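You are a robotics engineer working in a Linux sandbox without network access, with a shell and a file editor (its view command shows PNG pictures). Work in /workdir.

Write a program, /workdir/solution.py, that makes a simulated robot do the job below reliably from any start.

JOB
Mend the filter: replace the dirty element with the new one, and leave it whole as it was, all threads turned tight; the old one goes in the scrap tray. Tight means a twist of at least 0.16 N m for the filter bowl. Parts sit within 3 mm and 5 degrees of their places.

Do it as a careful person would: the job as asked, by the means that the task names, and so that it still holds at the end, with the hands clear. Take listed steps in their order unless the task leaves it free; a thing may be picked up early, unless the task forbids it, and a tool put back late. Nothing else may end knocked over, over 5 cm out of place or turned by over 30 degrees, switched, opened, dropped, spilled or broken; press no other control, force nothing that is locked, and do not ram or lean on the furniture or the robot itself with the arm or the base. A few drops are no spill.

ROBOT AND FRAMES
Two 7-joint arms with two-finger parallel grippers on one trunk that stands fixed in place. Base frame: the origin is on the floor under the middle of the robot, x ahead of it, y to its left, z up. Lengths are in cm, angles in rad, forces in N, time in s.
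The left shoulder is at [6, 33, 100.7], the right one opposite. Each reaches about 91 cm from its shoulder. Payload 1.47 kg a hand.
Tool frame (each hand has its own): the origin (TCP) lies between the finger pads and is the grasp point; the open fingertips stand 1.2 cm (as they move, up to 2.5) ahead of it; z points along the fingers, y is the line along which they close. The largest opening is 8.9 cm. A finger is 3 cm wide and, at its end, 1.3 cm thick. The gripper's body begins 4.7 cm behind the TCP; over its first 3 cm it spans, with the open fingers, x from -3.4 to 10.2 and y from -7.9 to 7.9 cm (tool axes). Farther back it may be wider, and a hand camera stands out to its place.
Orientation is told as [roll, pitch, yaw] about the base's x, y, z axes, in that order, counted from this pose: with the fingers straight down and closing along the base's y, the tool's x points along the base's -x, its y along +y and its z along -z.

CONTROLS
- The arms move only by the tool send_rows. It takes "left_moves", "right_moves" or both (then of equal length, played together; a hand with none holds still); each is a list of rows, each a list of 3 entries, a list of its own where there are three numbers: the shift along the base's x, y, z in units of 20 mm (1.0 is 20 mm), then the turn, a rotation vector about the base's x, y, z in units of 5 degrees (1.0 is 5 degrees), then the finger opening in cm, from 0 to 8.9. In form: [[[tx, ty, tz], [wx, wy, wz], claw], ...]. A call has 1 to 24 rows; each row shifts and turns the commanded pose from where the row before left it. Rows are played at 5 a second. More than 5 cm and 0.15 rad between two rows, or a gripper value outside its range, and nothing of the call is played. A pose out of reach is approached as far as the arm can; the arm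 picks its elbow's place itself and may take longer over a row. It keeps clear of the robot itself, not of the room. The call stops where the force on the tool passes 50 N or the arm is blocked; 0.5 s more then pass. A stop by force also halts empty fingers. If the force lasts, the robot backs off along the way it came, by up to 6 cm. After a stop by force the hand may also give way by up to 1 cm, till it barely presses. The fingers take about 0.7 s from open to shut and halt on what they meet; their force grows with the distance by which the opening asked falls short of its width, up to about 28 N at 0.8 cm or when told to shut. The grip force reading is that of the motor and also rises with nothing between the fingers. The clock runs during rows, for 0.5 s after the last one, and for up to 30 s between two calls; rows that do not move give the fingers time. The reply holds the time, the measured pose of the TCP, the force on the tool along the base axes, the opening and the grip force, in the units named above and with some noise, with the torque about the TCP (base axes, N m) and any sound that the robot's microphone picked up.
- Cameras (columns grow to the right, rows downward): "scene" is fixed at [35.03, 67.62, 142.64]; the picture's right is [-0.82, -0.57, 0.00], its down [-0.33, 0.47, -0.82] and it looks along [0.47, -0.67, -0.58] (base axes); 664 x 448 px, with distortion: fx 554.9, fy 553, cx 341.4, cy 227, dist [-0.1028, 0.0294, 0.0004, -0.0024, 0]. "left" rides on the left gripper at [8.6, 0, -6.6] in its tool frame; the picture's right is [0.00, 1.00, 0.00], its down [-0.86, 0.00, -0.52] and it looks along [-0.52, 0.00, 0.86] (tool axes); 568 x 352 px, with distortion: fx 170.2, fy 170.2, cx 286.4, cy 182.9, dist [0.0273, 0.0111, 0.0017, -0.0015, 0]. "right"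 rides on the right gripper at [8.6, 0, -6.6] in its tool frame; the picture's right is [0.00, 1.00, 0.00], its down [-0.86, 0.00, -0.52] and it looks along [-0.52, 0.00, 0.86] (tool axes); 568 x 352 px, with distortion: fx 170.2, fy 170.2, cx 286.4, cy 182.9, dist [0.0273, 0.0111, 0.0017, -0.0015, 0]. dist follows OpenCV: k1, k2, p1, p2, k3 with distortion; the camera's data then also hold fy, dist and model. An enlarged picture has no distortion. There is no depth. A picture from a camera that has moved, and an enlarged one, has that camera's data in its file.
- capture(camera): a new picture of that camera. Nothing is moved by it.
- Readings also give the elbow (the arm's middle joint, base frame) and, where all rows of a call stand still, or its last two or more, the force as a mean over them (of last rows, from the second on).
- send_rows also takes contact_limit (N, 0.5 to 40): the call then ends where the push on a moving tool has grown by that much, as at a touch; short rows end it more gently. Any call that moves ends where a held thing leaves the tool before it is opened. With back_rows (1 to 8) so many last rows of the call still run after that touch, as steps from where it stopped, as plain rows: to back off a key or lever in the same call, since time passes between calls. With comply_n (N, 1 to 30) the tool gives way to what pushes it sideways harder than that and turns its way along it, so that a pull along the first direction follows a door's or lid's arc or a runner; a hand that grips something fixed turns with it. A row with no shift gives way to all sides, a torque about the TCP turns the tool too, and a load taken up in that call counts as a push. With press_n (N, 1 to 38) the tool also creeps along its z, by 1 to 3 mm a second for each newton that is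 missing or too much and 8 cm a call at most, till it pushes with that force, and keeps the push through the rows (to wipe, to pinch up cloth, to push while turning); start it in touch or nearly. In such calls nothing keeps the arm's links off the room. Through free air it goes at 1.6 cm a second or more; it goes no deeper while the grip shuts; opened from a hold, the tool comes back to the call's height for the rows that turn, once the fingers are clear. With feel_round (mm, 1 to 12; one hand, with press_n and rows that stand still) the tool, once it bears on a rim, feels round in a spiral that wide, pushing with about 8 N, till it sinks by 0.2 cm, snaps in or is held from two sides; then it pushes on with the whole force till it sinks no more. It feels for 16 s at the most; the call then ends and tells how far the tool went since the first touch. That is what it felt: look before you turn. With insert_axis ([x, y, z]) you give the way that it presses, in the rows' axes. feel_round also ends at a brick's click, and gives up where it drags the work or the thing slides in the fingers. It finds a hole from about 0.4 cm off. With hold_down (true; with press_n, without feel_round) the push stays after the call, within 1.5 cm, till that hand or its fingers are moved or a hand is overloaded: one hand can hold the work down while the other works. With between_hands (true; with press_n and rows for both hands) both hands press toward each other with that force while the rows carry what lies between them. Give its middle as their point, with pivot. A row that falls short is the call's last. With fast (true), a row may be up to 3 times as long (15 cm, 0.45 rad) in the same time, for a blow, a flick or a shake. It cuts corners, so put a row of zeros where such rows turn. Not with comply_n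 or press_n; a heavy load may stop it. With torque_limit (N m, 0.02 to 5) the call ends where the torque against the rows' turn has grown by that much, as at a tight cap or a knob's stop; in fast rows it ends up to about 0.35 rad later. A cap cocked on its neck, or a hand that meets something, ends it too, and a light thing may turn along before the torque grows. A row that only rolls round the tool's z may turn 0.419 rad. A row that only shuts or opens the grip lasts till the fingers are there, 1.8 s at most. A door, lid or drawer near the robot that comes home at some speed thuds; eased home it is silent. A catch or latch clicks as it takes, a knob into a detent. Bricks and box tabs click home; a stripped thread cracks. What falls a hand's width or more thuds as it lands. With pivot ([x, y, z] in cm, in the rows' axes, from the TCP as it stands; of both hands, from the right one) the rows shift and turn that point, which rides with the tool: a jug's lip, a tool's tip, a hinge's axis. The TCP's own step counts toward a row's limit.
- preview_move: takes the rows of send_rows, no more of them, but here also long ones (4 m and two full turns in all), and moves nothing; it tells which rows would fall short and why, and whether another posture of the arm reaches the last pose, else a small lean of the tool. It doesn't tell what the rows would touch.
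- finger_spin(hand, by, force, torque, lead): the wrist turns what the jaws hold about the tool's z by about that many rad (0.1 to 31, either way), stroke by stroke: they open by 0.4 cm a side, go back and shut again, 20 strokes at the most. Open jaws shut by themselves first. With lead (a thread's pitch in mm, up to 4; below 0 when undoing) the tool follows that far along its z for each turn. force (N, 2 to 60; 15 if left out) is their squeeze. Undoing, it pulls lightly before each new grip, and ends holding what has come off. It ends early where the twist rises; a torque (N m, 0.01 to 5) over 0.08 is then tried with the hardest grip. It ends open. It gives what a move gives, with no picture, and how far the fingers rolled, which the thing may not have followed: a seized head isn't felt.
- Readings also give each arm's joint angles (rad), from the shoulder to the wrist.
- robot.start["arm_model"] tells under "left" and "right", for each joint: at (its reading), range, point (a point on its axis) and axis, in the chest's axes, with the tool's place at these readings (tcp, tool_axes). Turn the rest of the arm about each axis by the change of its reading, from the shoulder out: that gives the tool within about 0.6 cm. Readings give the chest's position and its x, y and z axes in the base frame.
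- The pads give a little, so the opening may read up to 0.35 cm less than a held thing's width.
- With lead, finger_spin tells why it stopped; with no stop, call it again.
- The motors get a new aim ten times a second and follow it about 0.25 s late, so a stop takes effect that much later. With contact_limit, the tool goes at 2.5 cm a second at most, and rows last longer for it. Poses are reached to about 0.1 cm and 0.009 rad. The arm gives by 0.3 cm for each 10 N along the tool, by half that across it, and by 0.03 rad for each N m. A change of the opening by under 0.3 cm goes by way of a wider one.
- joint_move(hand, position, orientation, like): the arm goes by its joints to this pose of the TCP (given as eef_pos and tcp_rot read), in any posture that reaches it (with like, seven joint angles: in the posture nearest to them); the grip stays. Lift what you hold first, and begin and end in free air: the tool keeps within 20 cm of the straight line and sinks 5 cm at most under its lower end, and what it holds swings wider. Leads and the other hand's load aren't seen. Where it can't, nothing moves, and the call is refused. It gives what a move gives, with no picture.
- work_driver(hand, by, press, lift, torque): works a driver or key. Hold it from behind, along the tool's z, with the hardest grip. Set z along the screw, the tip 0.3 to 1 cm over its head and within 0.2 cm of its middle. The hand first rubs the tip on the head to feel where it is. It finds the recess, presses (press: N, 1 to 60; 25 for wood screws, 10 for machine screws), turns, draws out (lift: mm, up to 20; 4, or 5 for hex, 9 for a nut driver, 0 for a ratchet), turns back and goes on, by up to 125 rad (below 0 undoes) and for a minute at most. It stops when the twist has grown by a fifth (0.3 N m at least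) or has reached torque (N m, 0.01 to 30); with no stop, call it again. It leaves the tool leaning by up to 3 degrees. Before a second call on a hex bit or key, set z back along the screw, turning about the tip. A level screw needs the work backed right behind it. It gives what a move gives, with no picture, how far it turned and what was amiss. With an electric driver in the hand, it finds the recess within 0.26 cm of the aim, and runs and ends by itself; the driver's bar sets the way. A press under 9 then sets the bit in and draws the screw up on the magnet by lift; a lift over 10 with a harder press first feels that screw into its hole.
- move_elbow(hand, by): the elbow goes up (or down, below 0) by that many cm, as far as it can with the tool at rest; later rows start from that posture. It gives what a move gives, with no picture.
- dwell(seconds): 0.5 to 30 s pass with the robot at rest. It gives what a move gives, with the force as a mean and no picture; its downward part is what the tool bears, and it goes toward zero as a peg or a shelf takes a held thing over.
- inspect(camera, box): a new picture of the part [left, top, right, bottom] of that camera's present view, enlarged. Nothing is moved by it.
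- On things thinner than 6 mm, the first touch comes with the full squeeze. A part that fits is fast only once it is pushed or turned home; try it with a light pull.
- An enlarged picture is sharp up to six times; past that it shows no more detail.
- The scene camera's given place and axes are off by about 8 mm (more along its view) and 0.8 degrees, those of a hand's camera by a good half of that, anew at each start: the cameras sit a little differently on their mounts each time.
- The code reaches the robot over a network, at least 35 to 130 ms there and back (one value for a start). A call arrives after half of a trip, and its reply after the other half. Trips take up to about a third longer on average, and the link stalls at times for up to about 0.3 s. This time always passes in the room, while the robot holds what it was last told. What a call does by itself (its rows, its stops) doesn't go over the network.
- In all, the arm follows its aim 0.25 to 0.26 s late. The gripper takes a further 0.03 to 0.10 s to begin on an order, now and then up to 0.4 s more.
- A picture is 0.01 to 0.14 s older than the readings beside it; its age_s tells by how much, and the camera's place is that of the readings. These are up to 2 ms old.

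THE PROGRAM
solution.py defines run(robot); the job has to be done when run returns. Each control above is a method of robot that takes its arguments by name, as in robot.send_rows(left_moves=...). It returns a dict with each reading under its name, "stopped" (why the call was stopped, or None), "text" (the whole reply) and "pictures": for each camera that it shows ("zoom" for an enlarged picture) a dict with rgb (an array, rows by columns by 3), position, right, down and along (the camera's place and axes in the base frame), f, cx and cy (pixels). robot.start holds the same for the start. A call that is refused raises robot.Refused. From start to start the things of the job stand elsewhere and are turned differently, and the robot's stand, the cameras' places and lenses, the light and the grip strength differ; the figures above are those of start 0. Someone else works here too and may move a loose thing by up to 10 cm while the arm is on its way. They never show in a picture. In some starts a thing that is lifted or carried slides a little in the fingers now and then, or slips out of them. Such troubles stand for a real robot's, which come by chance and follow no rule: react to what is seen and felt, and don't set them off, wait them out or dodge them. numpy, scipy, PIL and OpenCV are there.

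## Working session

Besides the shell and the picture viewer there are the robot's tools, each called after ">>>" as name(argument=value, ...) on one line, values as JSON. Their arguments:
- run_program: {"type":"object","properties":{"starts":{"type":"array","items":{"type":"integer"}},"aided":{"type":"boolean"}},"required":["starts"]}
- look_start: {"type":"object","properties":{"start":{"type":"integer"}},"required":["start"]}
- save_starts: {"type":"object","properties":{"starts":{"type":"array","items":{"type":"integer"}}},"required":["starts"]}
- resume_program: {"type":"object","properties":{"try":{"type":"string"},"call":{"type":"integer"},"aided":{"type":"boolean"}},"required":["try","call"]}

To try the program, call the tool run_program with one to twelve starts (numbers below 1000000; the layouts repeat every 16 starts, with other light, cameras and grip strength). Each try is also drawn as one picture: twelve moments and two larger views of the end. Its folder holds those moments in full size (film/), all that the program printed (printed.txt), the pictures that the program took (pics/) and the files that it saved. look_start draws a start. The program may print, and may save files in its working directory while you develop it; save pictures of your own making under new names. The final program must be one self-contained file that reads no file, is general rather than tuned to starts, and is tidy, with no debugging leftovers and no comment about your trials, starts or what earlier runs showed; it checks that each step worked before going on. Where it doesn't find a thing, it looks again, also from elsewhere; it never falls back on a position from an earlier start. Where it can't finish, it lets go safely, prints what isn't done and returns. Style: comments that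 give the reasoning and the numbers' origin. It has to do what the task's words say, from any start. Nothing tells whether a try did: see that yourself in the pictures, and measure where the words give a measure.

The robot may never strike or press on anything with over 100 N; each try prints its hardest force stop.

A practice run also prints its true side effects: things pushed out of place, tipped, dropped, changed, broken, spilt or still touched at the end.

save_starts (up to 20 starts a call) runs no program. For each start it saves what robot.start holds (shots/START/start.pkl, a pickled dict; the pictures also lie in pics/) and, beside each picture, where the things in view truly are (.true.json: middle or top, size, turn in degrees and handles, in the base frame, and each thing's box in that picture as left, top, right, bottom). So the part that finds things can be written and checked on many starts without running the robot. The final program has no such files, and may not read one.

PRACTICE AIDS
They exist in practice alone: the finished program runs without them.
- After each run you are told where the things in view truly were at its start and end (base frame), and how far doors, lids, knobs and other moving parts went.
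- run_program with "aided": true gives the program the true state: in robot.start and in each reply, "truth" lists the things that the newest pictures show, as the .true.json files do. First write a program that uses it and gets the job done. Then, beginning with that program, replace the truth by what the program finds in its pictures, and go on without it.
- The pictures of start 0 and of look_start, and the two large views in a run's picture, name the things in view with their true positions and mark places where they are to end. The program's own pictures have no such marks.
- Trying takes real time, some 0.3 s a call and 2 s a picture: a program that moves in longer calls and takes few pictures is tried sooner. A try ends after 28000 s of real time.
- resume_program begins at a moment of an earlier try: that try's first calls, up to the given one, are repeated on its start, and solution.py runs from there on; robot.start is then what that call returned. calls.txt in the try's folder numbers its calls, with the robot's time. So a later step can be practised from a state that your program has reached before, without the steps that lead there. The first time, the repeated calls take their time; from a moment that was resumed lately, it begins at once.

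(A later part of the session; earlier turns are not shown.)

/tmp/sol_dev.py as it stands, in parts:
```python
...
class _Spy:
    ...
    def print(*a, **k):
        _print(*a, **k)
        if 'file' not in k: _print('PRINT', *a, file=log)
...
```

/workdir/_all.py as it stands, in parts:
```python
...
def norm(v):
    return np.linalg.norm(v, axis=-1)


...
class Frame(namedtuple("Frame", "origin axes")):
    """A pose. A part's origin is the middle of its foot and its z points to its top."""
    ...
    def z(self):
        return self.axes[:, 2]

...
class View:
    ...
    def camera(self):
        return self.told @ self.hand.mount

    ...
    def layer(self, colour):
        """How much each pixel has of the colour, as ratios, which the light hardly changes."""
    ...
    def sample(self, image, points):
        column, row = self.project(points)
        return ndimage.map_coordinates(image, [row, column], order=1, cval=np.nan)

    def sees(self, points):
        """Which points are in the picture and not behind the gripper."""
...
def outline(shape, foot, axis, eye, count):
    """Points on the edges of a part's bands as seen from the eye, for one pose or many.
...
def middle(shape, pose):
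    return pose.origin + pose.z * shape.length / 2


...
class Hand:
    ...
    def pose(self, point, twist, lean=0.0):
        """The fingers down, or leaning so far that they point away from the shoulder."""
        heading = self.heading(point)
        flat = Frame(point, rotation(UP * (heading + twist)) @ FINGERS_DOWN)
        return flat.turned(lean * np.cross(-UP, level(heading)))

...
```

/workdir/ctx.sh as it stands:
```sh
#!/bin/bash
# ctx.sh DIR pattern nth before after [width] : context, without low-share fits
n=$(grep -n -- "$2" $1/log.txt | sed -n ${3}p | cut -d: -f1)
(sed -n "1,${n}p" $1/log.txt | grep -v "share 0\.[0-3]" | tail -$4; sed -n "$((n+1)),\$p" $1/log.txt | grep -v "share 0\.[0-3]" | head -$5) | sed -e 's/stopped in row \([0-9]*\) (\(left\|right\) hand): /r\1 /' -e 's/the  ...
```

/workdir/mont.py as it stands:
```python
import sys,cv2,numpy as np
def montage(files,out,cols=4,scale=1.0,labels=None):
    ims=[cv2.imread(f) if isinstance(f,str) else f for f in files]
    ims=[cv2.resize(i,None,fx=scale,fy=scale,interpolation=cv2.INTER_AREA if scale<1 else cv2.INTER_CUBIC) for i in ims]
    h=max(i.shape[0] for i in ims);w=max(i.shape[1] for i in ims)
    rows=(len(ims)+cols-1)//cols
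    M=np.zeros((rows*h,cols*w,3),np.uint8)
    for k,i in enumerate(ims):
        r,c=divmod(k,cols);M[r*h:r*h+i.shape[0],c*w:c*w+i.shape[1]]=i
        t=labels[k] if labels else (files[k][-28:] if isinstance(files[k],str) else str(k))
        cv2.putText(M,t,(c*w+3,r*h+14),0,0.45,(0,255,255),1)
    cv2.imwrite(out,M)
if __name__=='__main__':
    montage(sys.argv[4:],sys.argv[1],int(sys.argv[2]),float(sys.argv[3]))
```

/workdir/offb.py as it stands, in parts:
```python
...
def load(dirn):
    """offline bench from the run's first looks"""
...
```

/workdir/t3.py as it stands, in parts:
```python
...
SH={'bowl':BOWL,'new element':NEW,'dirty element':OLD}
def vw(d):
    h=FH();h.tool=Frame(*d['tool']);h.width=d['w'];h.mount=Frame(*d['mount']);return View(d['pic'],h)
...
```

```bash
cd /workdir && ./ctx.sh runs/026_start35 "DROP scrap" 1 3 45 210
```

```text
126 203.4 r take/grip/probe 4 [68.31,9.11,86.83] [0.005,0.169,-2.614] F [1.2,-1.1,0.1] w 3.09 q [0.593,-0.037,1.194,0.084]  
127 205.2 r hover/travel/move 2 [68.27,8.97,91.31] [0.002,0.187,-2.615] F [-0.1,-0.3,-0.2] w 3.09 q [0.59,-0.035,1.269,0.079]  
DROP scrap_old_element row 6 of 13 ['move','play']
128 208.8 r hover/travel/move 11 [67.34,-9.07,91.32] [0.004,0.173,-2.922] F [-0.9,1.0,0.0] w 0.0 q [0.426,0.0,0.939,0.159]  >> heard: thud
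PRINT the dirty element has left the fingers
129 210.1 r persist/recover/set_fingers 3 [67.34,-9.07,91.32] [0.004,0.173,-2.922] F [-0.3,1.0,-0.2] w 0.99 q [0.426,0.0,0.939,0.159]  
130 213.9 r persist/recover/probe 8 [67.42,-9.04,99.39] [0.004,0.173,-2.922] F [-0.7,-0.7,0.2] w 0.99 q [0.422,-0.003,1.147,0.157]  
131 215.6 r persist/recover/set_fingers 3 [67.42,-9.03,99.38] [0.004,0.173,-2.922] F [0.4,0.0,-0.1] w 8.89 q [0.422,-0.003,1.147,0.157]  
   FIT 37 spot dirty element right share 0.95 [74.72,17.36,76.72] tilt 0.2 err [8.92,21.86,0.22] (0,-108.0) 
   FIT 38 spot dirty element right share 0.96 [65.62,-4.47,76.4] tilt 0.0 err [-0.18,0.03,-0.1] (0,-108.0) 
139 224.9 r recover/travel/move 22 [61.32,-1.75,99.26] [-0.004,0.003,0.117] F [-0.7,0.2,-0.1] w 8.89 q [0.227,-0.284,1.44,-2.604]  
140 225.8 r recover/travel/move 2 [61.32,-1.68,94.09] [-0.004,0.002,0.113] F [-0.4,-1.0,0.5] w 8.89 q [0.204,-0.295,1.297,-2.585]  
   FIT 41 spot bowl right share 0.96 [61.03,-1.82,78.43] tilt 0.0 err [-0.07,-0.02,-0.07] (0,-78.0) 
144 228.9 r park/travel/move 3 [61.47,-1.82,105.78] [-0.004,0.002,0.115] F [-0.5,0.4,0.6] w 8.89 q [0.298,-0.304,1.674,-2.627]  
145 232.1 r park/travel/move 13 [41.91,-32.98,105.64] [0.002,0.002,-1.198] F [-0.7,-0.2,-0.7] w 8.89 q [-0.237,0.082,1.37,-2.023]  
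146 233.6 r travel/park/unfold 0 [41.98,-33.06,105.68] [0.0,0.0,-0.398] F [-0.1,0.0,0.3] w 8.89 q [0.143,-0.047,1.368,-2.698]  
147 236.2 l recover/travel/move 10 [74.54,17.26,105.78] [-0.08,-0.183,0.18] F [0.1,-0.9,0.1] w 8.87 q [0.241,0.033,1.471,-2.752]  
148 237.4 l recover/travel/move 3 [74.72,17.33,93.9] [-0.014,-0.031,0.176] F [0.5,0.4,-1.3] w 8.87 q [0.232,0.021,1.487,-2.747]  
   FIT 43 spot new element left share 0.96 [74.82,17.4,76.51] tilt 0.0 err [0.12,-0.0,0.01] (0,-155.0) 
152 248.1 r take/grip/set_fingers 3 [41.98,-33.01,105.7] [0.0,-0.002,-0.401] F [-0.2,0.0,-0.2] w 4.85 q [0.141,-0.047,1.368,-2.697]  
153 249.4 l park/travel/move 3 [74.77,17.47,105.82] [-0.075,-0.188,0.183] F [-0.1,-0.4,0.3] w 8.87 q [0.229,0.005,1.477,-2.745]  
154 252.0 l park/travel/move 10 [41.82,33.15,105.74] [-0.004,0.002,1.203] F [-1.2,0.2,-0.2] w 8.87 q [0.168,-0.054,1.368,-1.89]  
155 253.6 l travel/park/unfold 0 [42.05,32.97,105.68] [-0.002,0.002,0.403] F [0.7,0.2,0.8] w 8.87 q [0.166,-0.052,1.37,-2.688]  
156 256.2 r grip/travel/move 10 [65.77,-4.61,105.86] [0.026,-0.031,-0.263] F [0.5,-0.1,0.4] w 4.85 q [0.421,-0.059,1.716,-2.419]  
157 258.1 r grip/travel/move 6 [65.74,-4.56,82.52] [-0.002,-0.002,-0.262] F [0.7,0.3,-0.1] w 4.85 q [0.405,-0.051,1.065,-2.409]  
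   FIT 58 spot dirty element right share 0.55 [64.0,-15.01,79.36] tilt 45.3 err [-1.8,-10.51,2.86] (0,-108.0) 
   FIT 59 spot dirty element right share 0.47 [67.59,-5.02,77.94] tilt 70.7 err [1.79,-0.52,1.44] (0,-108.0) 
   FIT 73 spot dirty element right share 0.46 [67.62,-5.03,77.92] tilt 70.9 err [1.82,-0.53,1.42] (0,-108.0) 
   FIT 75 spot dirty element right share 0.50 [64.32,-14.16,79.0] tilt 46.6 err [-1.48,-9.66,2.5] (0,-108.0) 
192 290.6 r find/travel/move 3 [65.76,-4.7,93.97] [-0.002,-0.002,-0.262] F [-0.7,-0.7,0.1] w 4.85 q [0.396,-0.058,1.335,-2.41]  
193 292.4 r find/travel/move 3 [65.71,-4.59,94.04] [-0.002,-0.002,0.043] F [0.7,0.0,-0.1] w 4.85 q [0.365,-0.096,1.337,-2.697]  
   FIT 77 spot dirty element right share 0.94 [65.73,-4.52,76.51] tilt 0.0 err [-0.07,-0.02,0.01] (0,-108.0) 
197 295.0 r grip/travel/move 3 [65.76,-4.51,94.03] [0.0,0.0,-0.262] F [0.7,0.3,-0.6] w 4.85 q [0.415,-0.035,1.339,-2.417]  
198 296.9 r grip/travel/move 3 [65.7,-4.52,82.53] [0.001,-0.002,-0.26] F [-1.1,1.0,-0.3] w 4.85 q [0.401,-0.054,1.061,-2.409]  
199 299.4 r take/grip/probe 6 [65.7,-4.56,80.04] [0.001,-0.002,-0.26] F [-0.2,0.6,0.7] w 4.85 q [0.4,-0.059,1.011,-2.405]  
203 302.0 r take/grip/set_fingers 3 [65.69,-4.56,79.89] [0.0,0.0,-0.26] F [-0.5,-0.1,-0.6] w 4.85 q [0.4,-0.059,1.009,-2.405]  
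204 304.5 r take/grip/probe 6 [65.79,-4.54,82.5] [0.0,0.0,-0.26] F [-0.4,0.3,0.2] w 4.85 q [0.396,-0.061,1.065,-2.405]  
205 311.4 r take/grip/set_fingers 3 [65.78,-4.54,82.52] [0.0,-0.002,-0.26] F [0.3,-0.2,0.5] w 4.85 q [0.396,-0.061,1.065,-2.405]  
206 312.6 r grip/travel/move 2 [65.72,-4.58,87.14] [0.001,-0.002,-0.26] F [0.6,0.1,0.7] w 4.85 q [0.417,-0.031,1.159,-2.421]  
207 313.6 r grip/travel/move 2 [65.86,-4.49,82.56] [0.001,-0.002,-0.26] F [-1.0,-0.1,0.5] w 4.85 q [0.414,-0.04,1.066,-2.416]  
   FIT 90 spot dirty element right share 0.43 [68.78,-4.63,77.81] tilt 88.4 err [2.98,-0.13,1.31] (0,-108.0) 
   FIT 92 spot dirty element right share 0.61 [64.12,-14.41,79.39] tilt 39.7 err [-1.68,-9.91,2.89] (0,-108.0) 
   FIT 106 spot dirty element right share 0.45 [68.51,-4.63,78.2] tilt 90.0 err [2.71,-0.13,1.7] (0,-108.0) 
   FIT 107 spot dirty element right share 0.61 [64.11,-14.38,79.4] tilt 39.4 err [-1.69,-9.88,2.9] (0,-108.0) 
242 343.8 r find/travel/move 3 [65.86,-4.57,94.01] [0.0,-0.002,-0.26] F [-0.8,-0.9,0.8] w 4.85 q [0.405,-0.047,1.34,-2.416]  
243 345.6 r find/travel/move 3 [65.73,-4.5,93.94] [0.0,-0.002,0.043] F [-0.5,0.2,0.8] w 4.85 q [0.372,-0.087,1.337,-2.7]  
   FIT 113 spot dirty element right share 0.93 [65.72,-4.51,76.61] tilt 0.0 err [-0.08,-0.01,0.11] (0,-108.0) 
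247 348.3 r grip/travel/move 3 [65.69,-4.45,93.91] [0.0,0.0,-0.264] F [0.3,-0.2,0.2] w 4.85 q [0.4,-0.056,1.337,-2.405]  
```

```bash
cd /workdir && for s in 22 26 48 34 37; do echo == $s; n=$(grep -c "DROP \(put_bowl\|take_bowl\)" runs/026_start$s/log.txt); ./ctx.sh runs/026_start$s "DROP \(put_bowl\|take_bowl\)" $n 3 2 170; done; for s in 27 29 31; do echo == $s; n=$(grep -c "DROP \(put_bowl\|take_bowl\)" runs/025_start$s/log.txt); ./ctx.sh runs/025_start$s "DROP \(put_bowl\|take_bowl\)" $n 3 2 170; done
```

```text
== 22
245 383.5 l grip/grip/set_fingers 3 [68.63,17.44,79.17] [0.002,0.0,-2.88] F [0.2,0.0,-0.4] w 5.15 q [0.564,0.405,0.995,0.284]  
246 384.9 l take/grip/probe 4 [68.61,17.63,81.05] [0.002,0.0,-2.88] F [0.5,-0.2,-0.1] w 5.15 q [0.586,0.419,1.035,0.276]  
DROP put_bowl_on row 4 of 6 ['move','play']
247 388.7 l hover/travel/move 9 [68.59,17.61,93.8] [0.004,0.003,-2.88] F [0.0,-0.4,1.0] w 0.0 q [0.571,0.337,1.302,0.33]  >> heard: thud
PRINT the bowl has left the fingers
== 26
303 460.2 l take/grip/probe 4 [58.32,8.75,81.29] [0.002,0.002,2.618] F [0.1,0.7,0.1] w 5.21 q [0.321,-0.086,0.836,-0.035]  
304 461.9 l hover/travel/move 5 [58.31,8.7,92.32] [0.002,0.0,2.618] F [0.2,-0.2,-0.7] w 5.21 q [0.312,-0.061,1.098,-0.049]  
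DROP put_bowl_on row 8 of 20 ['move','play']
305 466.0 l hover/travel/move 13 [63.38,11.22,92.27] [0.003,0.0,1.361] F [0.2,0.4,0.3] w 0.0 q [0.126,-0.175,1.178,-1.316]  >> heard: thud,thud
PRINT the bowl has left the fingers
== 48
83 130.6 l take_bowl_off/unscrew/probe 5 [68.54,3.89,85.8] [0.0,0.0,-1.417] F [-0.1,-0.4,-0.3] w 5.15 q [0.771,0.607,1.332,1.92]  
84 132.5 l hover/travel/move 4 [68.49,3.98,93.27] [0.0,0.0,-1.419] F [0.7,0.9,-0.1] w 5.15 q [0.703,0.569,1.518,1.967]  
DROP take_bowl_off row 0 of 6 ['move','play']
85 134.8 l hover/travel/move 5 [65.82,7.68,93.3] [-0.002,-0.002,-1.349] F [-0.6,0.0,-0.5] w 0.0 q [0.867,0.562,1.375,1.922]  >> heard: thud,thud
PRINT the bowl has left the fingers
== 34
193 296.6 l grip/grip/set_fingers 3 [67.87,17.19,79.09] [0.003,0.007,-2.881] F [-0.1,-0.9,-0.7] w 5.23 q [0.6,0.426,0.97,0.274]  
194 298.0 l take/grip/probe 4 [67.84,17.23,81.09] [0.003,0.007,-2.881] F [1.0,0.1,-0.9] w 5.23 q [0.606,0.41,1.004,0.283]  
DROP put_bowl_on row 2 of 5 ['move','play']
195 301.3 l hover/travel/move 7 [67.74,17.21,89.83] [0.005,0.009,-2.882] F [-0.8,0.8,-0.1] w 0.02 q [0.63,0.37,1.183,0.309]  >> heard: thud,thud,thud
PRINT the bowl has left the fingers
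== 37
258 390.6 l take/grip/probe 4 [59.77,16.63,81.0] [0.004,0.002,2.878] F [-0.8,-0.6,-0.1] w 5.18 q [0.78,0.391,0.846,-0.225]  
259 393.0 l hover/travel/move 6 [59.73,16.65,93.67] [0.004,0.002,2.878] F [1.0,-0.4,-0.7] w 5.18 q [0.84,0.262,1.131,-0.141]  
DROP put_bowl_on row 2 of 7 ['move','play']
260 395.8 l hover/travel/move 7 [64.63,9.56,93.65] [0.003,0.002,2.607] F [0.4,0.2,0.2] w 0.01 q [0.728,0.316,1.269,-0.326]  >> heard: thud,thud,thud
PRINT the bowl has left the fingers
== 27
101 170.4 r take_bowl_off/unscrew/probe 5 [68.5,-0.89,85.84] [-0.002,-0.004,-0.514] F [-0.5,0.5,-1.0] w 5.17 q [0.251,-0.482,1.358,-1.984]  
102 173.0 r hover/travel/move 4 [68.37,-1.16,93.1] [0.012,-0.009,-0.512] F [-1.0,0.1,-0.5] w 5.17 q [0.293,-0.459,1.522,-2.023]  
DROP take_bowl_off row 3 of 6 ['move','play']
103 176.7 r hover/travel/move 8 [61.26,-9.44,93.4] [0.002,-0.007,-0.527] F [0.7,0.1,0.5] w 0.0 q [-0.113,-0.372,1.204,-1.986]  >> heard: thud,thud,thud
PRINT the bowl has left the fingers
== 29
226 374.9 l take/grip/set_fingers 3 [62.01,-2.99,79.36] [0.004,0.0,2.613] F [0.1,0.1,-0.3] w 5.18 q [0.799,0.323,1.042,-0.12]  
227 376.4 l pick_up/take/probe 4 [61.95,-3.0,81.36] [0.002,0.0,2.613] F [-0.4,0.0,-1.7] w 5.18 q [0.799,0.312,1.08,-0.113]  
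DROP put_bowl_on row 4 of 6 ['move','play']
228 380.3 l hover/travel/move 9 [61.97,-3.08,93.91] [-0.003,-0.003,2.613] F [0.3,0.5,-0.4] w 0.02 q [0.771,0.253,1.375,-0.07]  >> heard: thud,thud,thud
PRINT the bowl has left the fingers
== 31
318 512.6 l take/grip/set_fingers 3 [60.67,10.14,79.33] [0.0,0.003,2.88] F [0.5,-0.9,-0.8] w 5.18 q [0.562,0.155,0.826,0.037]  
319 514.1 l pick_up/take/probe 4 [60.57,10.16,81.21] [0.0,0.003,2.881] F [-0.5,0.5,-0.2] w 5.18 q [0.565,0.145,0.864,0.044]  
DROP put_bowl_on row 4 of 6 ['move','play']
320 518.7 l hover/travel/move 9 [60.5,10.18,93.88] [0.0,0.003,2.881] F [-0.8,0.3,-0.4] w 0.03 q [0.567,0.096,1.157,0.077]  >> heard: thud,thud,thud
PRINT the bowl has left the fingers
```

```bash
cd /workdir && grep -n "FIT.*dirty" runs/026_start35/log.txt | awk '$8>0.45' | cut -c1-150 | tail -22; cat t3.py | head -60; python3 - <<'EOF'
import pickle,cv2,numpy as np
D=pickle.load(open('runs/026_start35/data.pkl','rb'))
for i in range(44,50): print(i,D[i]['who'],D[i].get('share'),D[i]['pic']['rgb'].shape)
EOF
```

```text
296:   FIT 193 spot dirty element right share 0.21 [68.41, 9.17, 81.24] tilt 2.5 err [2.61, 13.67, 4.74] (0, -108.0) 
297:   FIT 194 spot dirty element right share 0.29 [83.79, 16.7, 75.66] tilt 90.0 err [17.99, 21.2, -0.84] (0, -108.0) 
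298:   FIT 195 spot dirty element right share 0.29 [68.42, -8.42, 75.38] tilt 90.0 err [2.62, -3.92, -1.12] (0, -108.0) 
299:   FIT 196 spot dirty element right share 0.25 [78.11, 14.17, 76.64] tilt 84.2 err [12.31, 18.67, 0.14] (0, -108.0) 
300:   FIT 197 spot dirty element right share 0.28 [76.81, 15.53, 75.13] tilt 93.1 err [11.01, 20.03, -1.37] (0, -108.0) 
301:   FIT 198 spot dirty element right share 0.18 [69.24, 3.55, 81.69] tilt 124.4 err [3.44, 8.05, 5.19] (0, -108.0) 
302:   FIT 199 spot dirty element right share 0.47 [68.53, -4.64, 78.17] tilt 89.5 err [2.73, -0.14, 1.67] (0, -108.0) 
303:   FIT 200 spot dirty element right share 0.34 [65.31, -4.56, 76.83] tilt 13.8 err [-0.49, -0.06, 0.33] (0, -108.0) 
304:   FIT 201 spot dirty element right share 0.30 [73.08, 9.23, 81.07] tilt 115.3 err [7.28, 13.73, 4.57] (0, -108.0) 
305:   FIT 202 spot dirty element right share 0.59 [64.1, -14.55, 79.34] tilt 42.0 err [-1.7, -10.05, 2.84] (0, -108.0) 
306:   FIT 203 spot dirty element right share 0.30 [70.57, 6.33, 80.63] tilt 19.1 err [4.77, 10.83, 4.13] (0, -108.0) 
307:   FIT 205 spot dirty element right share 0.35 [65.61, -4.5, 76.72] tilt 0.0 err [-0.19, 0.0, 0.22] (0, -108.0) 
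308:   FIT 206 spot dirty element right share 0.35 [65.68, -4.52, 76.64] tilt 0.0 err [-0.12, -0.02, 0.14] (0, -108.0) 
309:   FIT 207 spot dirty element right share 0.15 [74.82, 4.32, 77.95] tilt 15.5 err [9.02, 8.82, 1.45] (0, -108.0) 
310:   FIT 208 spot dirty element right share 0.26 [74.36, 8.75, 77.52] tilt 7.6 err [8.56, 13.25, 1.02] (0, -108.0) 
311:   FIT 209 spot dirty element right share 0.21 [68.41, 9.17, 81.24] tilt 2.5 err [2.61, 13.67, 4.74] (0, -108.0) 
312:   FIT 210 spot dirty element right share 0.29 [84.22, 17.03, 75.28] tilt 90.0 err [18.42, 21.53, -1.22] (0, -108.0) 
313:   FIT 211 spot dirty element right share 0.31 [68.36, -8.38, 75.49] tilt 90.0 err [2.56, -3.88, -1.01] (0, -108.0) 
314:   FIT 212 spot dirty element right share 0.33 [78.0, 13.99, 76.7] tilt 94.5 err [12.2, 18.49, 0.2] (0, -108.0) 
315:   FIT 213 spot dirty element right share 0.34 [68.39, -5.99, 77.11] tilt 76.8 err [2.59, -1.49, 0.61] (0, -108.0) 
316:   FIT 214 spot dirty element right share 0.18 [69.21, 3.53, 81.72] tilt 124.2 err [3.41, 8.03, 5.22] (0, -108.0) 
317:   FIT 215 spot dirty element right share 0.66 [63.99, -14.97, 79.38] tilt 45.6 err [-1.81, -10.47, 2.88] (0, -108.0) 
from dev import *
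SH={'bowl':BOWL,'new element':NEW,'dirty element':OLD}
def vw(d):
    h=FH();h.tool=Frame(*d['tool']);h.width=d['w'];h.mount=Frame(*d['mount']);return View(d['pic'],h)
if __name__=='__main__':
    D=pickle.load(open(sys.argv[1]+'/data.pkl','rb'));ims=[]
    for i in map(int,sys.argv[2:]):
        d=D[i];v=vw(d)
        if d['who']=='look': ims.append(np.ascontiguousarray(v.picture['rgb'][:,:,::-1]));continue
        print(i,d['who'],d['share'],v.picture['rgb'].shape,d['truth'])
        ims.append(overlay(v,SH[d['shape']],Frame(*d['pose'])))
    montage(ims,'v/a.png',3,1)
44 look None (352, 568, 3)
45 spot 0.3472222222222222 (351, 568, 3)
46 spot 0.3472222222222222 (351, 568, 3)
47 spot 0.1527777777777778 (351, 568, 3)
48 spot 0.2777777777777778 (351, 568, 3)
49 spot 0.18803418803418803 (351, 568, 3)
```

```bash
cd /workdir && python3 t3.py runs/026_start35 44 45 38 77 215 199; cat dev.py
```

```text
45 spot 0.3472222222222222 (351, 568, 3) {'name': 'dirty element', 'centre': [65.8, -4.5, 76.5], 'size': [3.1, 3.1, 5.0], 'yaw': -108.0, 'tilt': 0, 'foot_top_z': [74.0, 79.0]}
38 spot 0.9583333333333334 (351, 568, 3) {'name': 'dirty element', 'centre': [65.8, -4.5, 76.5], 'size': [3.1, 3.1, 5.0], 'yaw': -108.0, 'tilt': 0, 'foot_top_z': [74.0, 79.0]}
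77 spot 0.9444444444444444 (351, 568, 3) {'name': 'dirty element', 'centre': [65.8, -4.5, 76.5], 'size': [3.1, 3.1, 5.0], 'yaw': -108.0, 'tilt': 0, 'foot_top_z': [74.0, 79.0]}
215 spot 0.6610169491525424 (351, 568, 3) {'name': 'dirty element', 'centre': [65.8, -4.5, 76.5], 'size': [3.1, 3.1, 5.0], 'yaw': -108.0, 'tilt': 0, 'foot_top_z': [74.0, 79.0]}
199 spot 0.4745762711864407 (351, 568, 3) {'name': 'dirty element', 'centre': [65.8, -4.5, 76.5], 'size': [3.1, 3.1, 5.0], 'yaw': -108.0, 'tilt': 0, 'foot_top_z': [74.0, 79.0]}
import glob,pickle,os,sys
def source(): return ''.join(open(f).read() for f in sorted(glob.glob('/workdir/src/*.py')))
exec(compile(source(),'/workdir/_all.py','exec'));open('/workdir/_all.py','w').write(source())
np.set_printoptions(precision=2,suppress=True,linewidth=170)
from mont import montage
class FH:
    def __init__(s,p=None,R=None,w=8.9): s.mount=Frame(np.zeros(3),np.eye(3));s.tool=Frame(p,R);s.width=w
def mkview(d,key='zoom',hand=None):
    hand=hand or FH();hand.tool=Frame(np.array(d['p']),np.array(d['R']));hand.width=float(d['w']);return View(d[key],hand)
TN={'bowl':'filter bowl','new element':'element','dirty element':'dirty element'}
def tpose(d,sh): return upright(np.array(d['truth'][TN[sh.name]]['centre'])-[0,0,sh.length/2])
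def overlay(v,sh,pose):
    im=np.ascontiguousarray(v.picture['rgb'][:,:,::-1]).copy();p,n,s=edges(v,sh,pose,.1)
    for u,w,ss in zip(*v.project(p),s): cv2.circle(im,(int(round(u)),int(round(w))),1,(0,255,0) if abs(ss)<.06 else (0,0,255),-1)
    return im
def drawbox(im,v,box,c=(0,255,255)):
    P=box.frame.place(grid(*zip(box.low,box.high)))
    for i in range(8):
        for b in(1,2,4):
            if not i&b:
                L=P[i]+np.linspace(0,1,12)[:,None]*(P[i|b]-P[i]);u,w=v.project(L)
                if ((L-v.camera.origin)@v.camera.z).min()>1: cv2.polylines(im,[np.c_[u,w].round().astype(np.int32)],False,c,1,cv2.LINE_AA)
```

View /workdir/v/a.png

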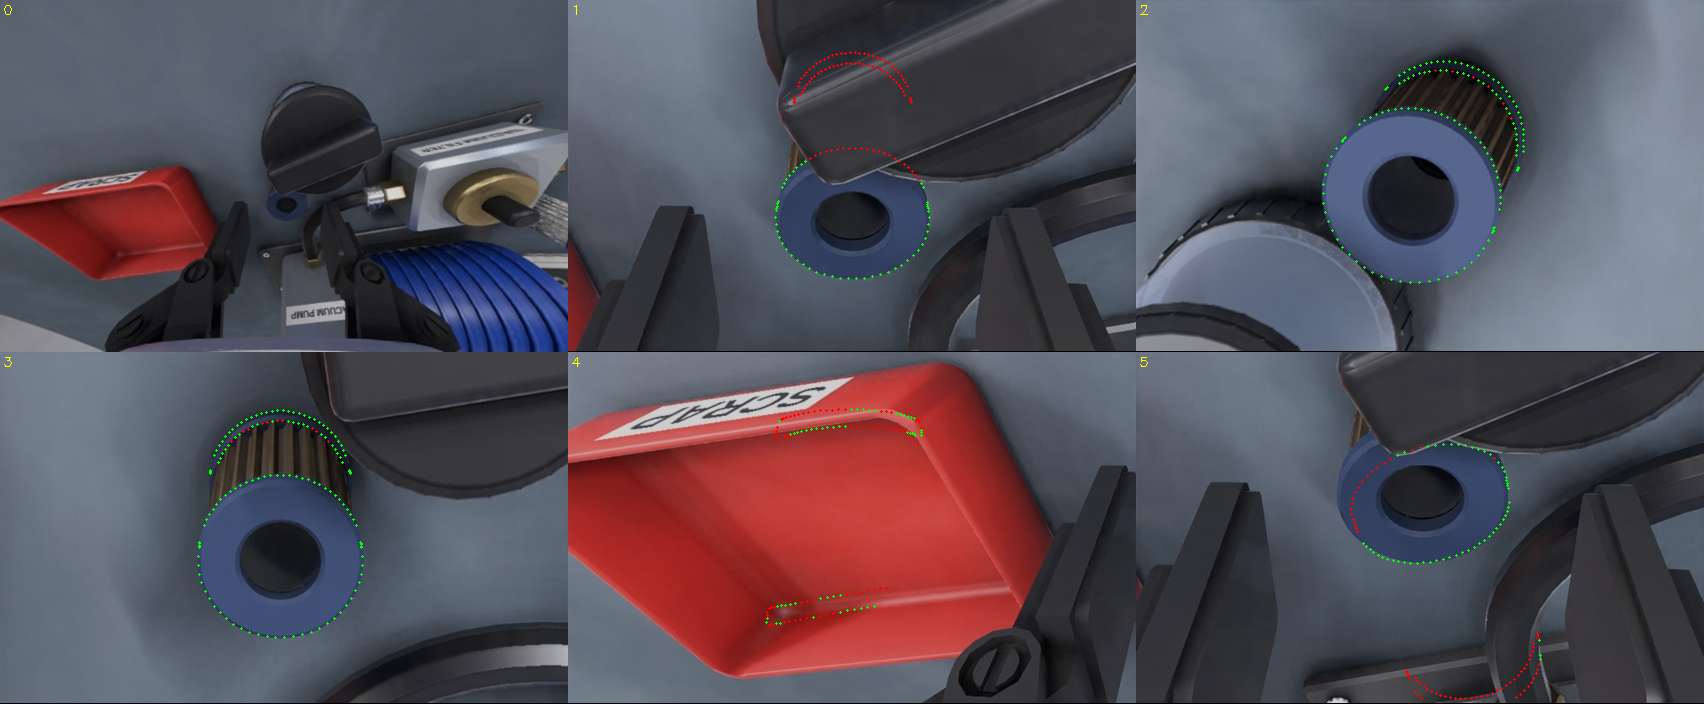

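```bash
cd /workdir && cat > t20.py <<'EOF'
from t3 import *
rows=[]
for f in sorted(glob.glob('runs/02[3-6]*/data.pkl')+glob.glob('runs/01[789]*/data.pkl')):
    for i,d in enumerate(pickle.load(open(f,'rb'))):
        if d['who']!='spot' or d['share']<=.5 or not d['truth']: continue
        sh=SH[d['shape']];v=vw(d);pose=Frame(*d['pose'])
        err=norm(middle(sh,pose)-d['truth']['centre'])
        p,n,s=outline(sh,pose.origin,pose.z,v.camera.origin,32);w=(p+.15*n)[s&v.sees(p)]
        b=v.sample(v.layer('bright blue'),w);k=v.sample(v.layer('black'),w)
        # bench colour: median of the wide surroundings
        rows.append((f[5:16],i,sh.name,round(d['share'],2),round(err,1),round(float(np.nanmedian(b)),2),round(float(np.nanpercentile(b,25)),2),round(float(np.nanmedian(k)),2),round(float(np.nanmedian(v.layer('bright blue'))),2),middle(sh,pose).round(0).tolist(),round(pose.z[2],1)))
pickle.dump(rows,open('rows20.pkl','wb'))
for name in SH:
    T=np.array([r[3:9] for r in rows if r[2]==name and r[4]<1.0])
    print(name,len(T));print(np.percentile(T,[0,1,5,50,95,100],axis=0))
    seen=set()
    for r in rows:
        if r[2]==name and r[4]>=1.0 and not (name=='dirty element' and r[5]>.36) and not (name=='new element' and r[5]<.28):
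            key=(r[0],tuple(np.round(np.array(r[9])/3)))
            if key not in seen: print('   ',r)
            seen.add(key)
EOF
python3 t20.py
```

```text
bowl 919
[[ 0.51  0.   -0.08 -0.09 -4.8  -0.03]
 [ 0.62  0.1  -0.05 -0.06 -4.68 -0.02]
 [ 0.65  0.1  -0.01 -0.03 -4.6   0.03]
 [ 0.85  0.3   0.03  0.02 -4.4   0.07]
 [ 0.93  0.8   0.08  0.06 -4.04  0.11]
 [ 0.99  0.9   0.11  0.1  -3.82  0.12]]
    ('017_start16', 3, 'bowl', np.float64(0.82), np.float64(1.0), 0.06, 0.04, -4.57, 0.1, [68.0, 3.0, 82.0], np.float64(1.0))
    ('017_start22', 14, 'bowl', np.float64(0.8), np.float64(1.0), 0.02, 0.0, -4.22, 0.06, [69.0, 4.0, 82.0], np.float64(1.0))
    ('017_start26', 3, 'bowl', np.float64(0.83), np.float64(1.0), 0.02, 0.02, -4.27, 0.08, [69.0, 15.0, 83.0], np.float64(1.0))
    ('017_start26', 14, 'bowl', np.float64(0.81), np.float64(1.1), 0.02, 0.01, -4.12, 0.07, [68.0, 13.0, 83.0], np.float64(1.0))
    ('018_start34', 3, 'bowl', np.float64(0.83), np.float64(1.4), -0.0, -0.01, -4.35, 0.06, [70.0, 4.0, 83.0], np.float64(1.0))
    ('018_start37', 14, 'bowl', np.float64(0.76), np.float64(1.2), -0.02, -0.03, -4.23, 0.02, [67.0, 4.0, 84.0], np.float64(1.0))
    ('018_start37', 16, 'bowl', np.float64(0.87), np.float64(1.2), -0.01, -0.03, -4.66, 0.02, [68.0, 5.0, 84.0], np.float64(1.0))
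    ('018_start37', 18, 'bowl', np.float64(0.6), np.float64(1.3), -0.02, -0.03, -4.62, 0.03, [69.0, 4.0, 84.0], np.float64(1.0))
    ('018_start41', 5, 'bowl', np.float64(0.79), np.float64(1.0), 0.05, 0.03, -4.27, 0.07, [68.0, 4.0, 83.0], np.float64(1.0))
    ('019_start35', 11, 'bowl', np.float64(0.87), np.float64(1.0), 0.06, 0.05, -4.52, 0.09, [69.0, 10.0, 83.0], np.float64(1.0))
    ('019_start35', 91, 'bowl', np.float64(0.78), np.float64(97.0), 0.26, 0.13, -4.52, 0.27, [36.0, 48.0, 77.0], np.float64(-0.0))
    ('019_start35', 97, 'bowl', np.float64(0.88), np.float64(89.0), 0.16, 0.14, -5.22, 0.22, [43.0, 36.0, 77.0], np.float64(0.0))
    ('019_start35', 103, 'bowl', np.float64(0.67), np.float64(97.0), 0.09, 0.08, -5.32, 0.14, [36.0, 49.0, 76.0], np.float64(-0.0))
    ('019_start35', 111, 'bowl', np.float64(0.81), np.float64(105.2), 0.05, 0.04, -5.06, 0.26, [38.0, 61.0, 77.0], np.float64(0.0))
    ('019_start37', 14, 'bowl', np.float64(0.76), np.float64(1.2), -0.02, -0.03, -4.23, 0.02, [67.0, 4.0, 84.0], np.float64(1.0))
    ('019_start37', 16, 'bowl', np.float64(0.85), np.float64(1.2), -0.01, -0.03, -4.67, 0.02, [68.0, 5.0, 84.0], np.float64(1.0))
    ('019_start37', 18, 'bowl', np.float64(0.65), np.float64(1.1), -0.02, -0.03, -4.71, 0.03, [69.0, 4.0, 84.0], np.float64(1.0))
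    ('019_start47', 41, 'bowl', np.float64(0.51), np.float64(10.8), 0.02, 0.01, -4.47, 0.02, [68.0, -0.0, 72.0], np.float64(1.0))
    ('019_start48', 14, 'bowl', np.float64(0.81), np.float64(1.3), 0.02, 0.01, -4.14, 0.06, [69.0, 5.0, 82.0], np.float64(1.0))
    ('019_start48', 16, 'bowl', np.float64(0.85), np.float64(1.4), 0.02, 0.01, -4.49, 0.06, [69.0, 4.0, 82.0], np.float64(1.0))
    ('019_start49', 14, 'bowl', np.float64(0.88), np.float64(1.2), 0.04, 0.03, -4.11, 0.08, [69.0, 14.0, 82.0], np.float64(1.0))
    ('019_start49', 16, 'bowl', np.float64(0.92), np.float64(1.3), 0.03, 0.02, -4.5, 0.08, [69.0, 13.0, 82.0], np.float64(1.0))
    ('023_start16', 3, 'bowl', np.float64(0.86), np.float64(1.1), 0.05, 0.03, -4.53, 0.1, [68.0, 3.0, 82.0], np.float64(1.0))
    ('023_start38', 29, 'bowl', np.float64(0.54), np.float64(2.5), -0.03, -0.05, -4.41, 0.01, [66.0, 13.0, 79.0], np.float64(0.1))
    ('023_start38', 146, 'bowl', np.float64(0.79), np.float64(14.5), -0.05, -0.06, -4.31, 0.0, [69.0, 4.0, 84.0], np.float64(1.0))
    ('023_start40', 249, 'bowl', np.float64(0.58), np.float64(23.4), -0.5, -0.54, -4.53, -0.18, [66.0, -12.0, 79.0], np.float64(-0.4))
    ('023_start41', 5, 'bowl', np.float64(0.88), np.float64(1.0), 0.05, 0.03, -4.23, 0.07, [67.0, 4.0, 83.0], np.float64(1.0))
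    ('023_start41', 14, 'bowl', np.float64(0.82), np.float64(1.0), 0.04, 0.03, -4.14, 0.09, [68.0, 4.0, 84.0], np.float64(1.0))
    ('023_start42', 28, 'bowl', np.float64(0.6), np.float64(1.1), 0.0, -0.01, -4.33, 0.06, [57.0, -12.0, 77.0], np.float64(0.0))
    ('023_start44', 74, 'bowl', np.float64(0.51), np.float64(56.4), 0.24, 0.12, -4.44, 0.13, [75.0, 13.0, 77.0], np.float64(0.0))
    ('023_start44', 152, 'bowl', np.float64(0.51), np.float64(35.7), -0.04, -0.4, -4.3, 0.03, [74.0, -8.0, 75.0], np.float64(0.1))
    ('023_start44', 153, 'bowl', np.float64(0.52), np.float64(32.0), -0.06, -0.36, -4.25, 0.06, [74.0, -11.0, 76.0], np.float64(0.1))
    ('023_start44', 155, 'bowl', np.float64(0.53), np.float64(31.8), -0.42, -0.47, -3.95, 0.04, [69.0, -12.0, 77.0], np.float64(0.2))
    ('023_start46', 152, 'bowl', np.float64(0.89), np.float64(76.0), 0.06, 0.02, -3.98, 0.07, [75.0, 4.0, 77.0], np.float64(0.0))
    ('023_start47', 14, 'bowl', np.float64(0.83), np.float64(1.0), 0.03, 0.01, -4.19, 0.07, [69.0, -2.0, 83.0], np.float64(1.0))
    ('023_start47', 16, 'bowl', np.float64(0.92), np.float64(1.2), 0.03, 0.02, -4.68, 0.07, [68.0, -2.0, 82.0], np.float64(1.0))
    ('023_start47', 18, 'bowl', np.float64(0.68), np.float64(1.1), 0.02, 0.0, -4.42, 0.06, [68.0, -1.0, 82.0], np.float64(1.0))
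    ('023_start47', 20, 'bowl', np.float64(0.83), np.float64(1.0), 0.02, 0.01, -4.47, 0.07, [69.0, -0.0, 83.0], np.float64(1.0))
    ('023_start47', 128, 'bowl', np.float64(0.71), np.float64(77.0), 0.07, 0.05, -4.06, 0.07, [75.0, 0.0, 77.0], np.float64(0.0))
    ('023_start48', 14, 'bowl', np.float64(0.87), np.float64(1.3), 0.01, 0.01, -4.12, 0.06, [69.0, 5.0, 82.0], np.float64(1.0))
    ('023_start48', 16, 'bowl', np.float64(0.85), np.float64(1.6), 0.02, 0.01, -4.54, 0.06, [69.0, 4.0, 82.0], np.float64(1.0))
    ('023_start49', 14, 'bowl', np.float64(0.9), np.float64(1.2), 0.04, 0.02, -4.16, 0.08, [69.0, 14.0, 82.0], np.float64(1.0))
    ('023_start49', 16, 'bowl', np.float64(0.92), np.float64(1.5), 0.03, 0.02, -4.4, 0.08, [69.0, 13.0, 82.0], np.float64(1.0))
    ('023_start49', 132, 'bowl', np.float64(0.53), np.float64(82.2), 0.1, 0.07, -4.37, 0.09, [74.0, 14.0, 78.0], np.float64(-0.0))
    ('023_start49', 134, 'bowl', np.float64(0.5), np.float64(82.3), 0.13, 0.08, -3.93, 0.08, [74.0, 13.0, 78.0], np.float64(-0.0))
    ('024_start16', 3, 'bowl', np.float64(0.78), np.float64(1.0), 0.05, 0.03, -4.57, 0.1, [68.0, 3.0, 82.0], np.float64(1.0))
    ('024_start17', 3, 'bowl', np.float64(0.9), np.float64(1.0), 0.03, 0.01, -4.48, 0.08, [69.0, 14.0, 83.0], np.float64(1.0))
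    ('024_start17', 9, 'bowl', np.float64(0.7), np.float64(1.0), 0.02, 0.0, -4.42, 0.07, [68.0, 14.0, 82.0], np.float64(1.0))
    ('024_start18', 9, 'bowl', np.float64(0.62), np.float64(1.0), -0.01, -0.01, -4.55, 0.05, [68.0, 3.0, 82.0], np.float64(1.0))
    ('024_start18', 14, 'bowl', np.float64(0.78), np.float64(1.4), -0.03, -0.04, -4.25, 0.03, [67.0, 4.0, 84.0], np.float64(1.0))
    ('024_start18', 16, 'bowl', np.float64(0.87), np.float64(1.1), -0.01, -0.03, -4.54, 0.02, [68.0, 5.0, 84.0], np.float64(1.0))
    ('024_start18', 18, 'bowl', np.float64(0.62), np.float64(1.1), -0.03, -0.04, -4.45, 0.02, [69.0, 4.0, 84.0], np.float64(1.0))
    ('024_start19', 3, 'bowl', np.float64(0.87), np.float64(1.2), 0.03, 0.02, -4.38, 0.09, [69.0, 9.0, 82.0], np.float64(1.0))
    ('024_start19', 144, 'bowl', np.float64(0.55), np.float64(87.9), 0.15, 0.1, -4.27, 0.1, [75.0, 8.0, 78.0], np.float64(0.0))
    ('024_start19', 157, 'bowl', np.float64(0.56), np.float64(93.0), 0.14, 0.03, -3.88, 0.09, [75.0, 68.0, 77.0], np.float64(0.0))
    ('024_start19', 183, 'bowl', np.float64(0.74), np.float64(86.7), 0.09, 0.08, -4.04, 0.08, [75.0, 6.0, 76.0], np.float64(-0.0))
    ('024_start20', 3, 'bowl', np.float64(0.89), np.float64(1.4), -0.02, -0.03, -4.34, 0.04, [69.0, 14.0, 82.0], np.float64(1.0))
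    ('024_start20', 16, 'bowl', np.float64(0.88), np.float64(1.1), 0.03, 0.01, -4.34, 0.07, [69.0, 13.0, 82.0], np.float64(1.0))
    ('024_start22', 16, 'bowl', np.float64(0.83), np.float64(1.3), 0.02, 0.01, -4.54, 0.05, [69.0, 4.0, 82.0], np.float64(1.0))
    ('024_start22', 76, 'bowl', np.float64(0.52), np.float64(10.7), -0.04, -0.43, -4.37, 0.08, [68.0, 7.0, 85.0], np.float64(0.8))
    ('024_start24', 3, 'bowl', np.float64(0.9), np.float64(1.1), 0.03, 0.02, -4.36, 0.09, [69.0, 8.0, 83.0], np.float64(1.0))
    ('024_start24', 9, 'bowl', np.float64(0.72), np.float64(1.0), 0.04, 0.02, -4.32, 0.08, [68.0, 10.0, 82.0], np.float64(1.0))
    ('024_start25', 3, 'bowl', np.float64(0.88), np.float64(1.1), 0.06, 0.05, -4.51, 0.12, [69.0, 4.0, 82.0], np.float64(1.0))
    ('024_start26', 3, 'bowl', np.float64(0.88), np.float64(1.0), 0.02, 0.01, -4.18, 0.08, [69.0, 15.0, 83.0], np.float64(1.0))
    ('024_start26', 14, 'bowl', np.float64(0.89), np.float64(1.1), 0.01, 0.0, -4.03, 0.07, [68.0, 13.0, 83.0], np.float64(1.0))
    ('024_start27', 28, 'bowl', np.float64(0.6), np.float64(1.7), 0.07, 0.04, -4.35, 0.11, [63.0, 3.0, 78.0], np.float64(0.9))
    ('024_start27', 62, 'bowl', np.float64(0.5), np.float64(10.3), -0.12, -0.16, -4.79, 0.1, [71.0, 1.0, 78.0], np.float64(-1.0))
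    ('024_start27', 64, 'bowl', np.float64(0.55), np.float64(7.8), 0.06, 0.04, -4.51, 0.11, [66.0, 1.0, 84.0], np.float64(0.8))
    ('024_start27', 93, 'bowl', np.float64(0.68), np.float64(2.0), 0.04, 0.02, -4.51, 0.08, [62.0, 3.0, 80.0], np.float64(0.8))
    ('024_start27', 105, 'bowl', np.float64(0.53), np.float64(16.5), -0.1, -0.15, -4.76, 0.11, [72.0, -0.0, 80.0], np.float64(1.0))
    ('025_start22', 14, 'bowl', np.float64(0.87), np.float64(1.0), 0.01, 0.0, -4.19, 0.06, [69.0, 4.0, 82.0], np.float64(1.0))
    ('025_start26', 3, 'bowl', np.float64(0.88), np.float64(1.0), 0.02, 0.01, -4.18, 0.08, [69.0, 15.0, 83.0], np.float64(1.0))
    ('025_start26', 14, 'bowl', np.float64(0.88), np.float64(1.2), 0.02, 0.0, -4.02, 0.07, [68.0, 13.0, 83.0], np.float64(1.0))
    ('025_start27', 59, 'bowl', np.float64(0.51), np.float64(97.0), 0.06, 0.04, -4.61, 0.1, [66.0, -3.0, 83.0], np.float64(0.6))
    ('025_start27', 72, 'bowl', np.float64(0.62), np.float64(98.5), 0.04, -0.1, -4.96, 0.1, [70.0, -1.0, 83.0], np.float64(1.0))
    ('025_start27', 138, 'bowl', np.float64(0.67), np.float64(95.0), 0.14, 0.1, -4.07, 0.08, [75.0, 0.0, 76.0], np.float64(0.0))
    ('025_start31', 11, 'bowl', np.float64(0.65), np.float64(1.0), 0.07, 0.06, -4.44, 0.11, [68.0, -1.0, 83.0], np.float64(1.0))
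    ('025_start31', 204, 'bowl', np.float64(0.59), np.float64(102.0), 0.06, 0.03, -4.81, 0.09, [66.0, -3.0, 83.0], np.float64(0.4))
    ('025_start31', 223, 'bowl', np.float64(0.53), np.float64(100.4), -0.44, -0.48, -4.62, 0.09, [59.0, -21.0, 76.0], np.float64(0.1))
    ('025_start31', 238, 'bowl', np.float64(0.68), np.float64(101.2), 0.11, 0.09, -4.16, 0.12, [75.0, 1.0, 77.0], np.float64(0.0))
    ('026_start22', 14, 'bowl', np.float64(0.88), np.float64(1.0), 0.01, 0.0, -4.19, 0.06, [69.0, 4.0, 82.0], np.float64(1.0))
    ('026_start22', 122, 'bowl', np.float64(0.65), np.float64(1.3), 0.03, 0.02, -4.42, 0.09, [86.0, 17.0, 78.0], np.float64(0.1))
    ('026_start22', 209, 'bowl', np.float64(0.59), np.float64(18.4), 0.13, 0.1, -3.91, 0.1, [75.0, 4.0, 77.0], np.float64(0.0))
    ('026_start25', 3, 'bowl', np.float64(0.88), np.float64(1.1), 0.06, 0.05, -4.51, 0.12, [69.0, 4.0, 82.0], np.float64(1.0))
    ('026_start26', 3, 'bowl', np.float64(0.89), np.float64(1.0), 0.02, 0.01, -4.23, 0.08, [69.0, 15.0, 83.0], np.float64(1.0))
    ('026_start26', 14, 'bowl', np.float64(0.9), np.float64(1.1), 0.02, 0.0, -4.11, 0.07, [68.0, 13.0, 83.0], np.float64(1.0))
    ('026_start26', 134, 'bowl', np.float64(0.65), np.float64(82.9), -0.48, -0.5, -4.22, -0.14, [66.0, -11.0, 76.0], np.float64(0.1))
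    ('026_start26', 199, 'bowl', np.float64(0.54), np.float64(83.0), -0.48, -0.52, -4.33, 0.05, [65.0, -14.0, 75.0], np.float64(0.2))
    ('026_start34', 3, 'bowl', np.float64(0.88), np.float64(1.4), -0.01, -0.02, -4.34, 0.06, [70.0, 4.0, 83.0], np.float64(1.0))
    ('026_start34', 7, 'bowl', np.float64(0.9), np.float64(1.0), -0.0, -0.01, -4.36, 0.05, [68.0, 5.0, 83.0], np.float64(1.0))
    ('026_start34', 9, 'bowl', np.float64(0.6), np.float64(1.2), -0.0, -0.01, -4.3, 0.05, [68.0, 4.0, 82.0], np.float64(1.0))
    ('026_start35', 3, 'bowl', np.float64(0.72), np.float64(1.0), 0.05, 0.04, -4.48, 0.1, [68.0, 9.0, 83.0], np.float64(1.0))
    ('026_start37', 14, 'bowl', np.float64(0.83), np.float64(1.3), -0.03, -0.03, -4.24, 0.02, [67.0, 4.0, 84.0], np.float64(1.0))
    ('026_start37', 16, 'bowl', np.float64(0.9), np.float64(1.1), -0.01, -0.03, -4.66, 0.02, [68.0, 5.0, 84.0], np.float64(1.0))
    ('026_start37', 20, 'bowl', np.float64(0.9), np.float64(1.1), -0.03, -0.03, -4.62, 0.03, [69.0, 3.0, 84.0], np.float64(1.0))
    ('026_start48', 14, 'bowl', np.float64(0.88), np.float64(1.3), 0.02, 0.01, -4.15, 0.06, [69.0, 5.0, 82.0], np.float64(1.0))
    ('026_start48', 16, 'bowl', np.float64(0.87), np.float64(1.6), 0.02, 0.01, -4.45, 0.06, [69.0, 4.0, 82.0], np.float64(1.0))
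new element 375
[[ 0.77  0.    0.4   0.23 -5.24 -0.02]
 [ 0.85  0.1   0.42  0.27 -5.23  0.01]
 [ 0.9   0.1   0.43  0.36 -5.18  0.02]
 [ 0.96  0.2   0.5   0.46 -4.96  0.08]
 [ 1.    0.3   0.54  0.51 -4.59  0.12]
 [ 1.    0.4   0.56  0.54 -4.27  0.13]]
dirty element 264
[[ 0.51  0.   -0.08 -0.54 -4.96 -0.52]
 [ 0.56  0.   -0.02 -0.5  -4.9  -0.5 ]
 [ 0.63  0.1   0.11 -0.1  -4.81 -0.48]
 [ 0.96  0.2   0.19  0.15 -4.51  0.05]
 [ 1.    0.3   0.24  0.22 -4.24  0.1 ]
 [ 1.    0.5   0.26  0.24 -4.09  0.12]]
    ('023_start38', 93, 'dirty element', np.float64(0.62), np.float64(1.8), 0.15, 0.12, -4.49, -0.05, [65.0, -4.0, 74.0], np.float64(0.2))
    ('024_start21', 129, 'dirty element', np.float64(0.53), np.float64(84.2), 0.02, -0.0, -5.28, 0.02, [59.0, -22.0, 79.0], np.float64(-0.9))
    ('024_start21', 163, 'dirty element', np.float64(0.6), np.float64(91.5), 0.19, 0.18, -4.95, 0.08, [74.0, 2.0, 80.0], np.float64(0.0))
    ('024_start21', 181, 'dirty element', np.float64(0.65), np.float64(90.6), 0.18, 0.16, -4.96, 0.06, [74.0, 4.0, 78.0], np.float64(0.0))
    ('024_start21', 237, 'dirty element', np.float64(0.65), np.float64(89.8), 0.17, 0.09, -5.15, 0.05, [74.0, 5.0, 77.0], np.float64(-0.3))
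    ('024_start21', 251, 'dirty element', np.float64(0.58), np.float64(90.8), 0.35, 0.05, -5.14, 0.04, [73.0, 14.0, 77.0], np.float64(-0.8))
    ('024_start21', 269, 'dirty element', np.float64(0.52), np.float64(89.3), 0.31, 0.04, -5.23, 0.04, [72.0, 15.0, 76.0], np.float64(-0.8))
    ('024_start21', 562, 'dirty element', np.float64(0.53), np.float64(80.0), -0.03, -0.38, -5.18, 0.02, [55.0, -9.0, 78.0], np.float64(1.0))
    ('024_start21', 603, 'dirty element', np.float64(0.57), np.float64(88.7), 0.11, 0.09, -4.86, 0.04, [75.0, 3.0, 75.0], np.float64(0.3))
    ('024_start21', 627, 'dirty element', np.float64(0.51), np.float64(88.2), 0.12, 0.11, -4.46, 0.05, [75.0, -1.0, 75.0], np.float64(-0.3))
    ('024_start21', 665, 'dirty element', np.float64(0.51), np.float64(93.4), 0.24, 0.05, -5.04, 0.05, [75.0, 15.0, 79.0], np.float64(0.0))
    ('026_start35', 58, 'dirty element', np.float64(0.55), np.float64(11.0), -0.41, -0.45, -4.78, -0.39, [64.0, -15.0, 79.0], np.float64(0.7))
    ('026_start37', 41, 'dirty element', np.float64(0.59), np.float64(2.2), 0.2, 0.17, -4.76, 0.0, [66.0, -6.0, 75.0], np.float64(0.4))
```

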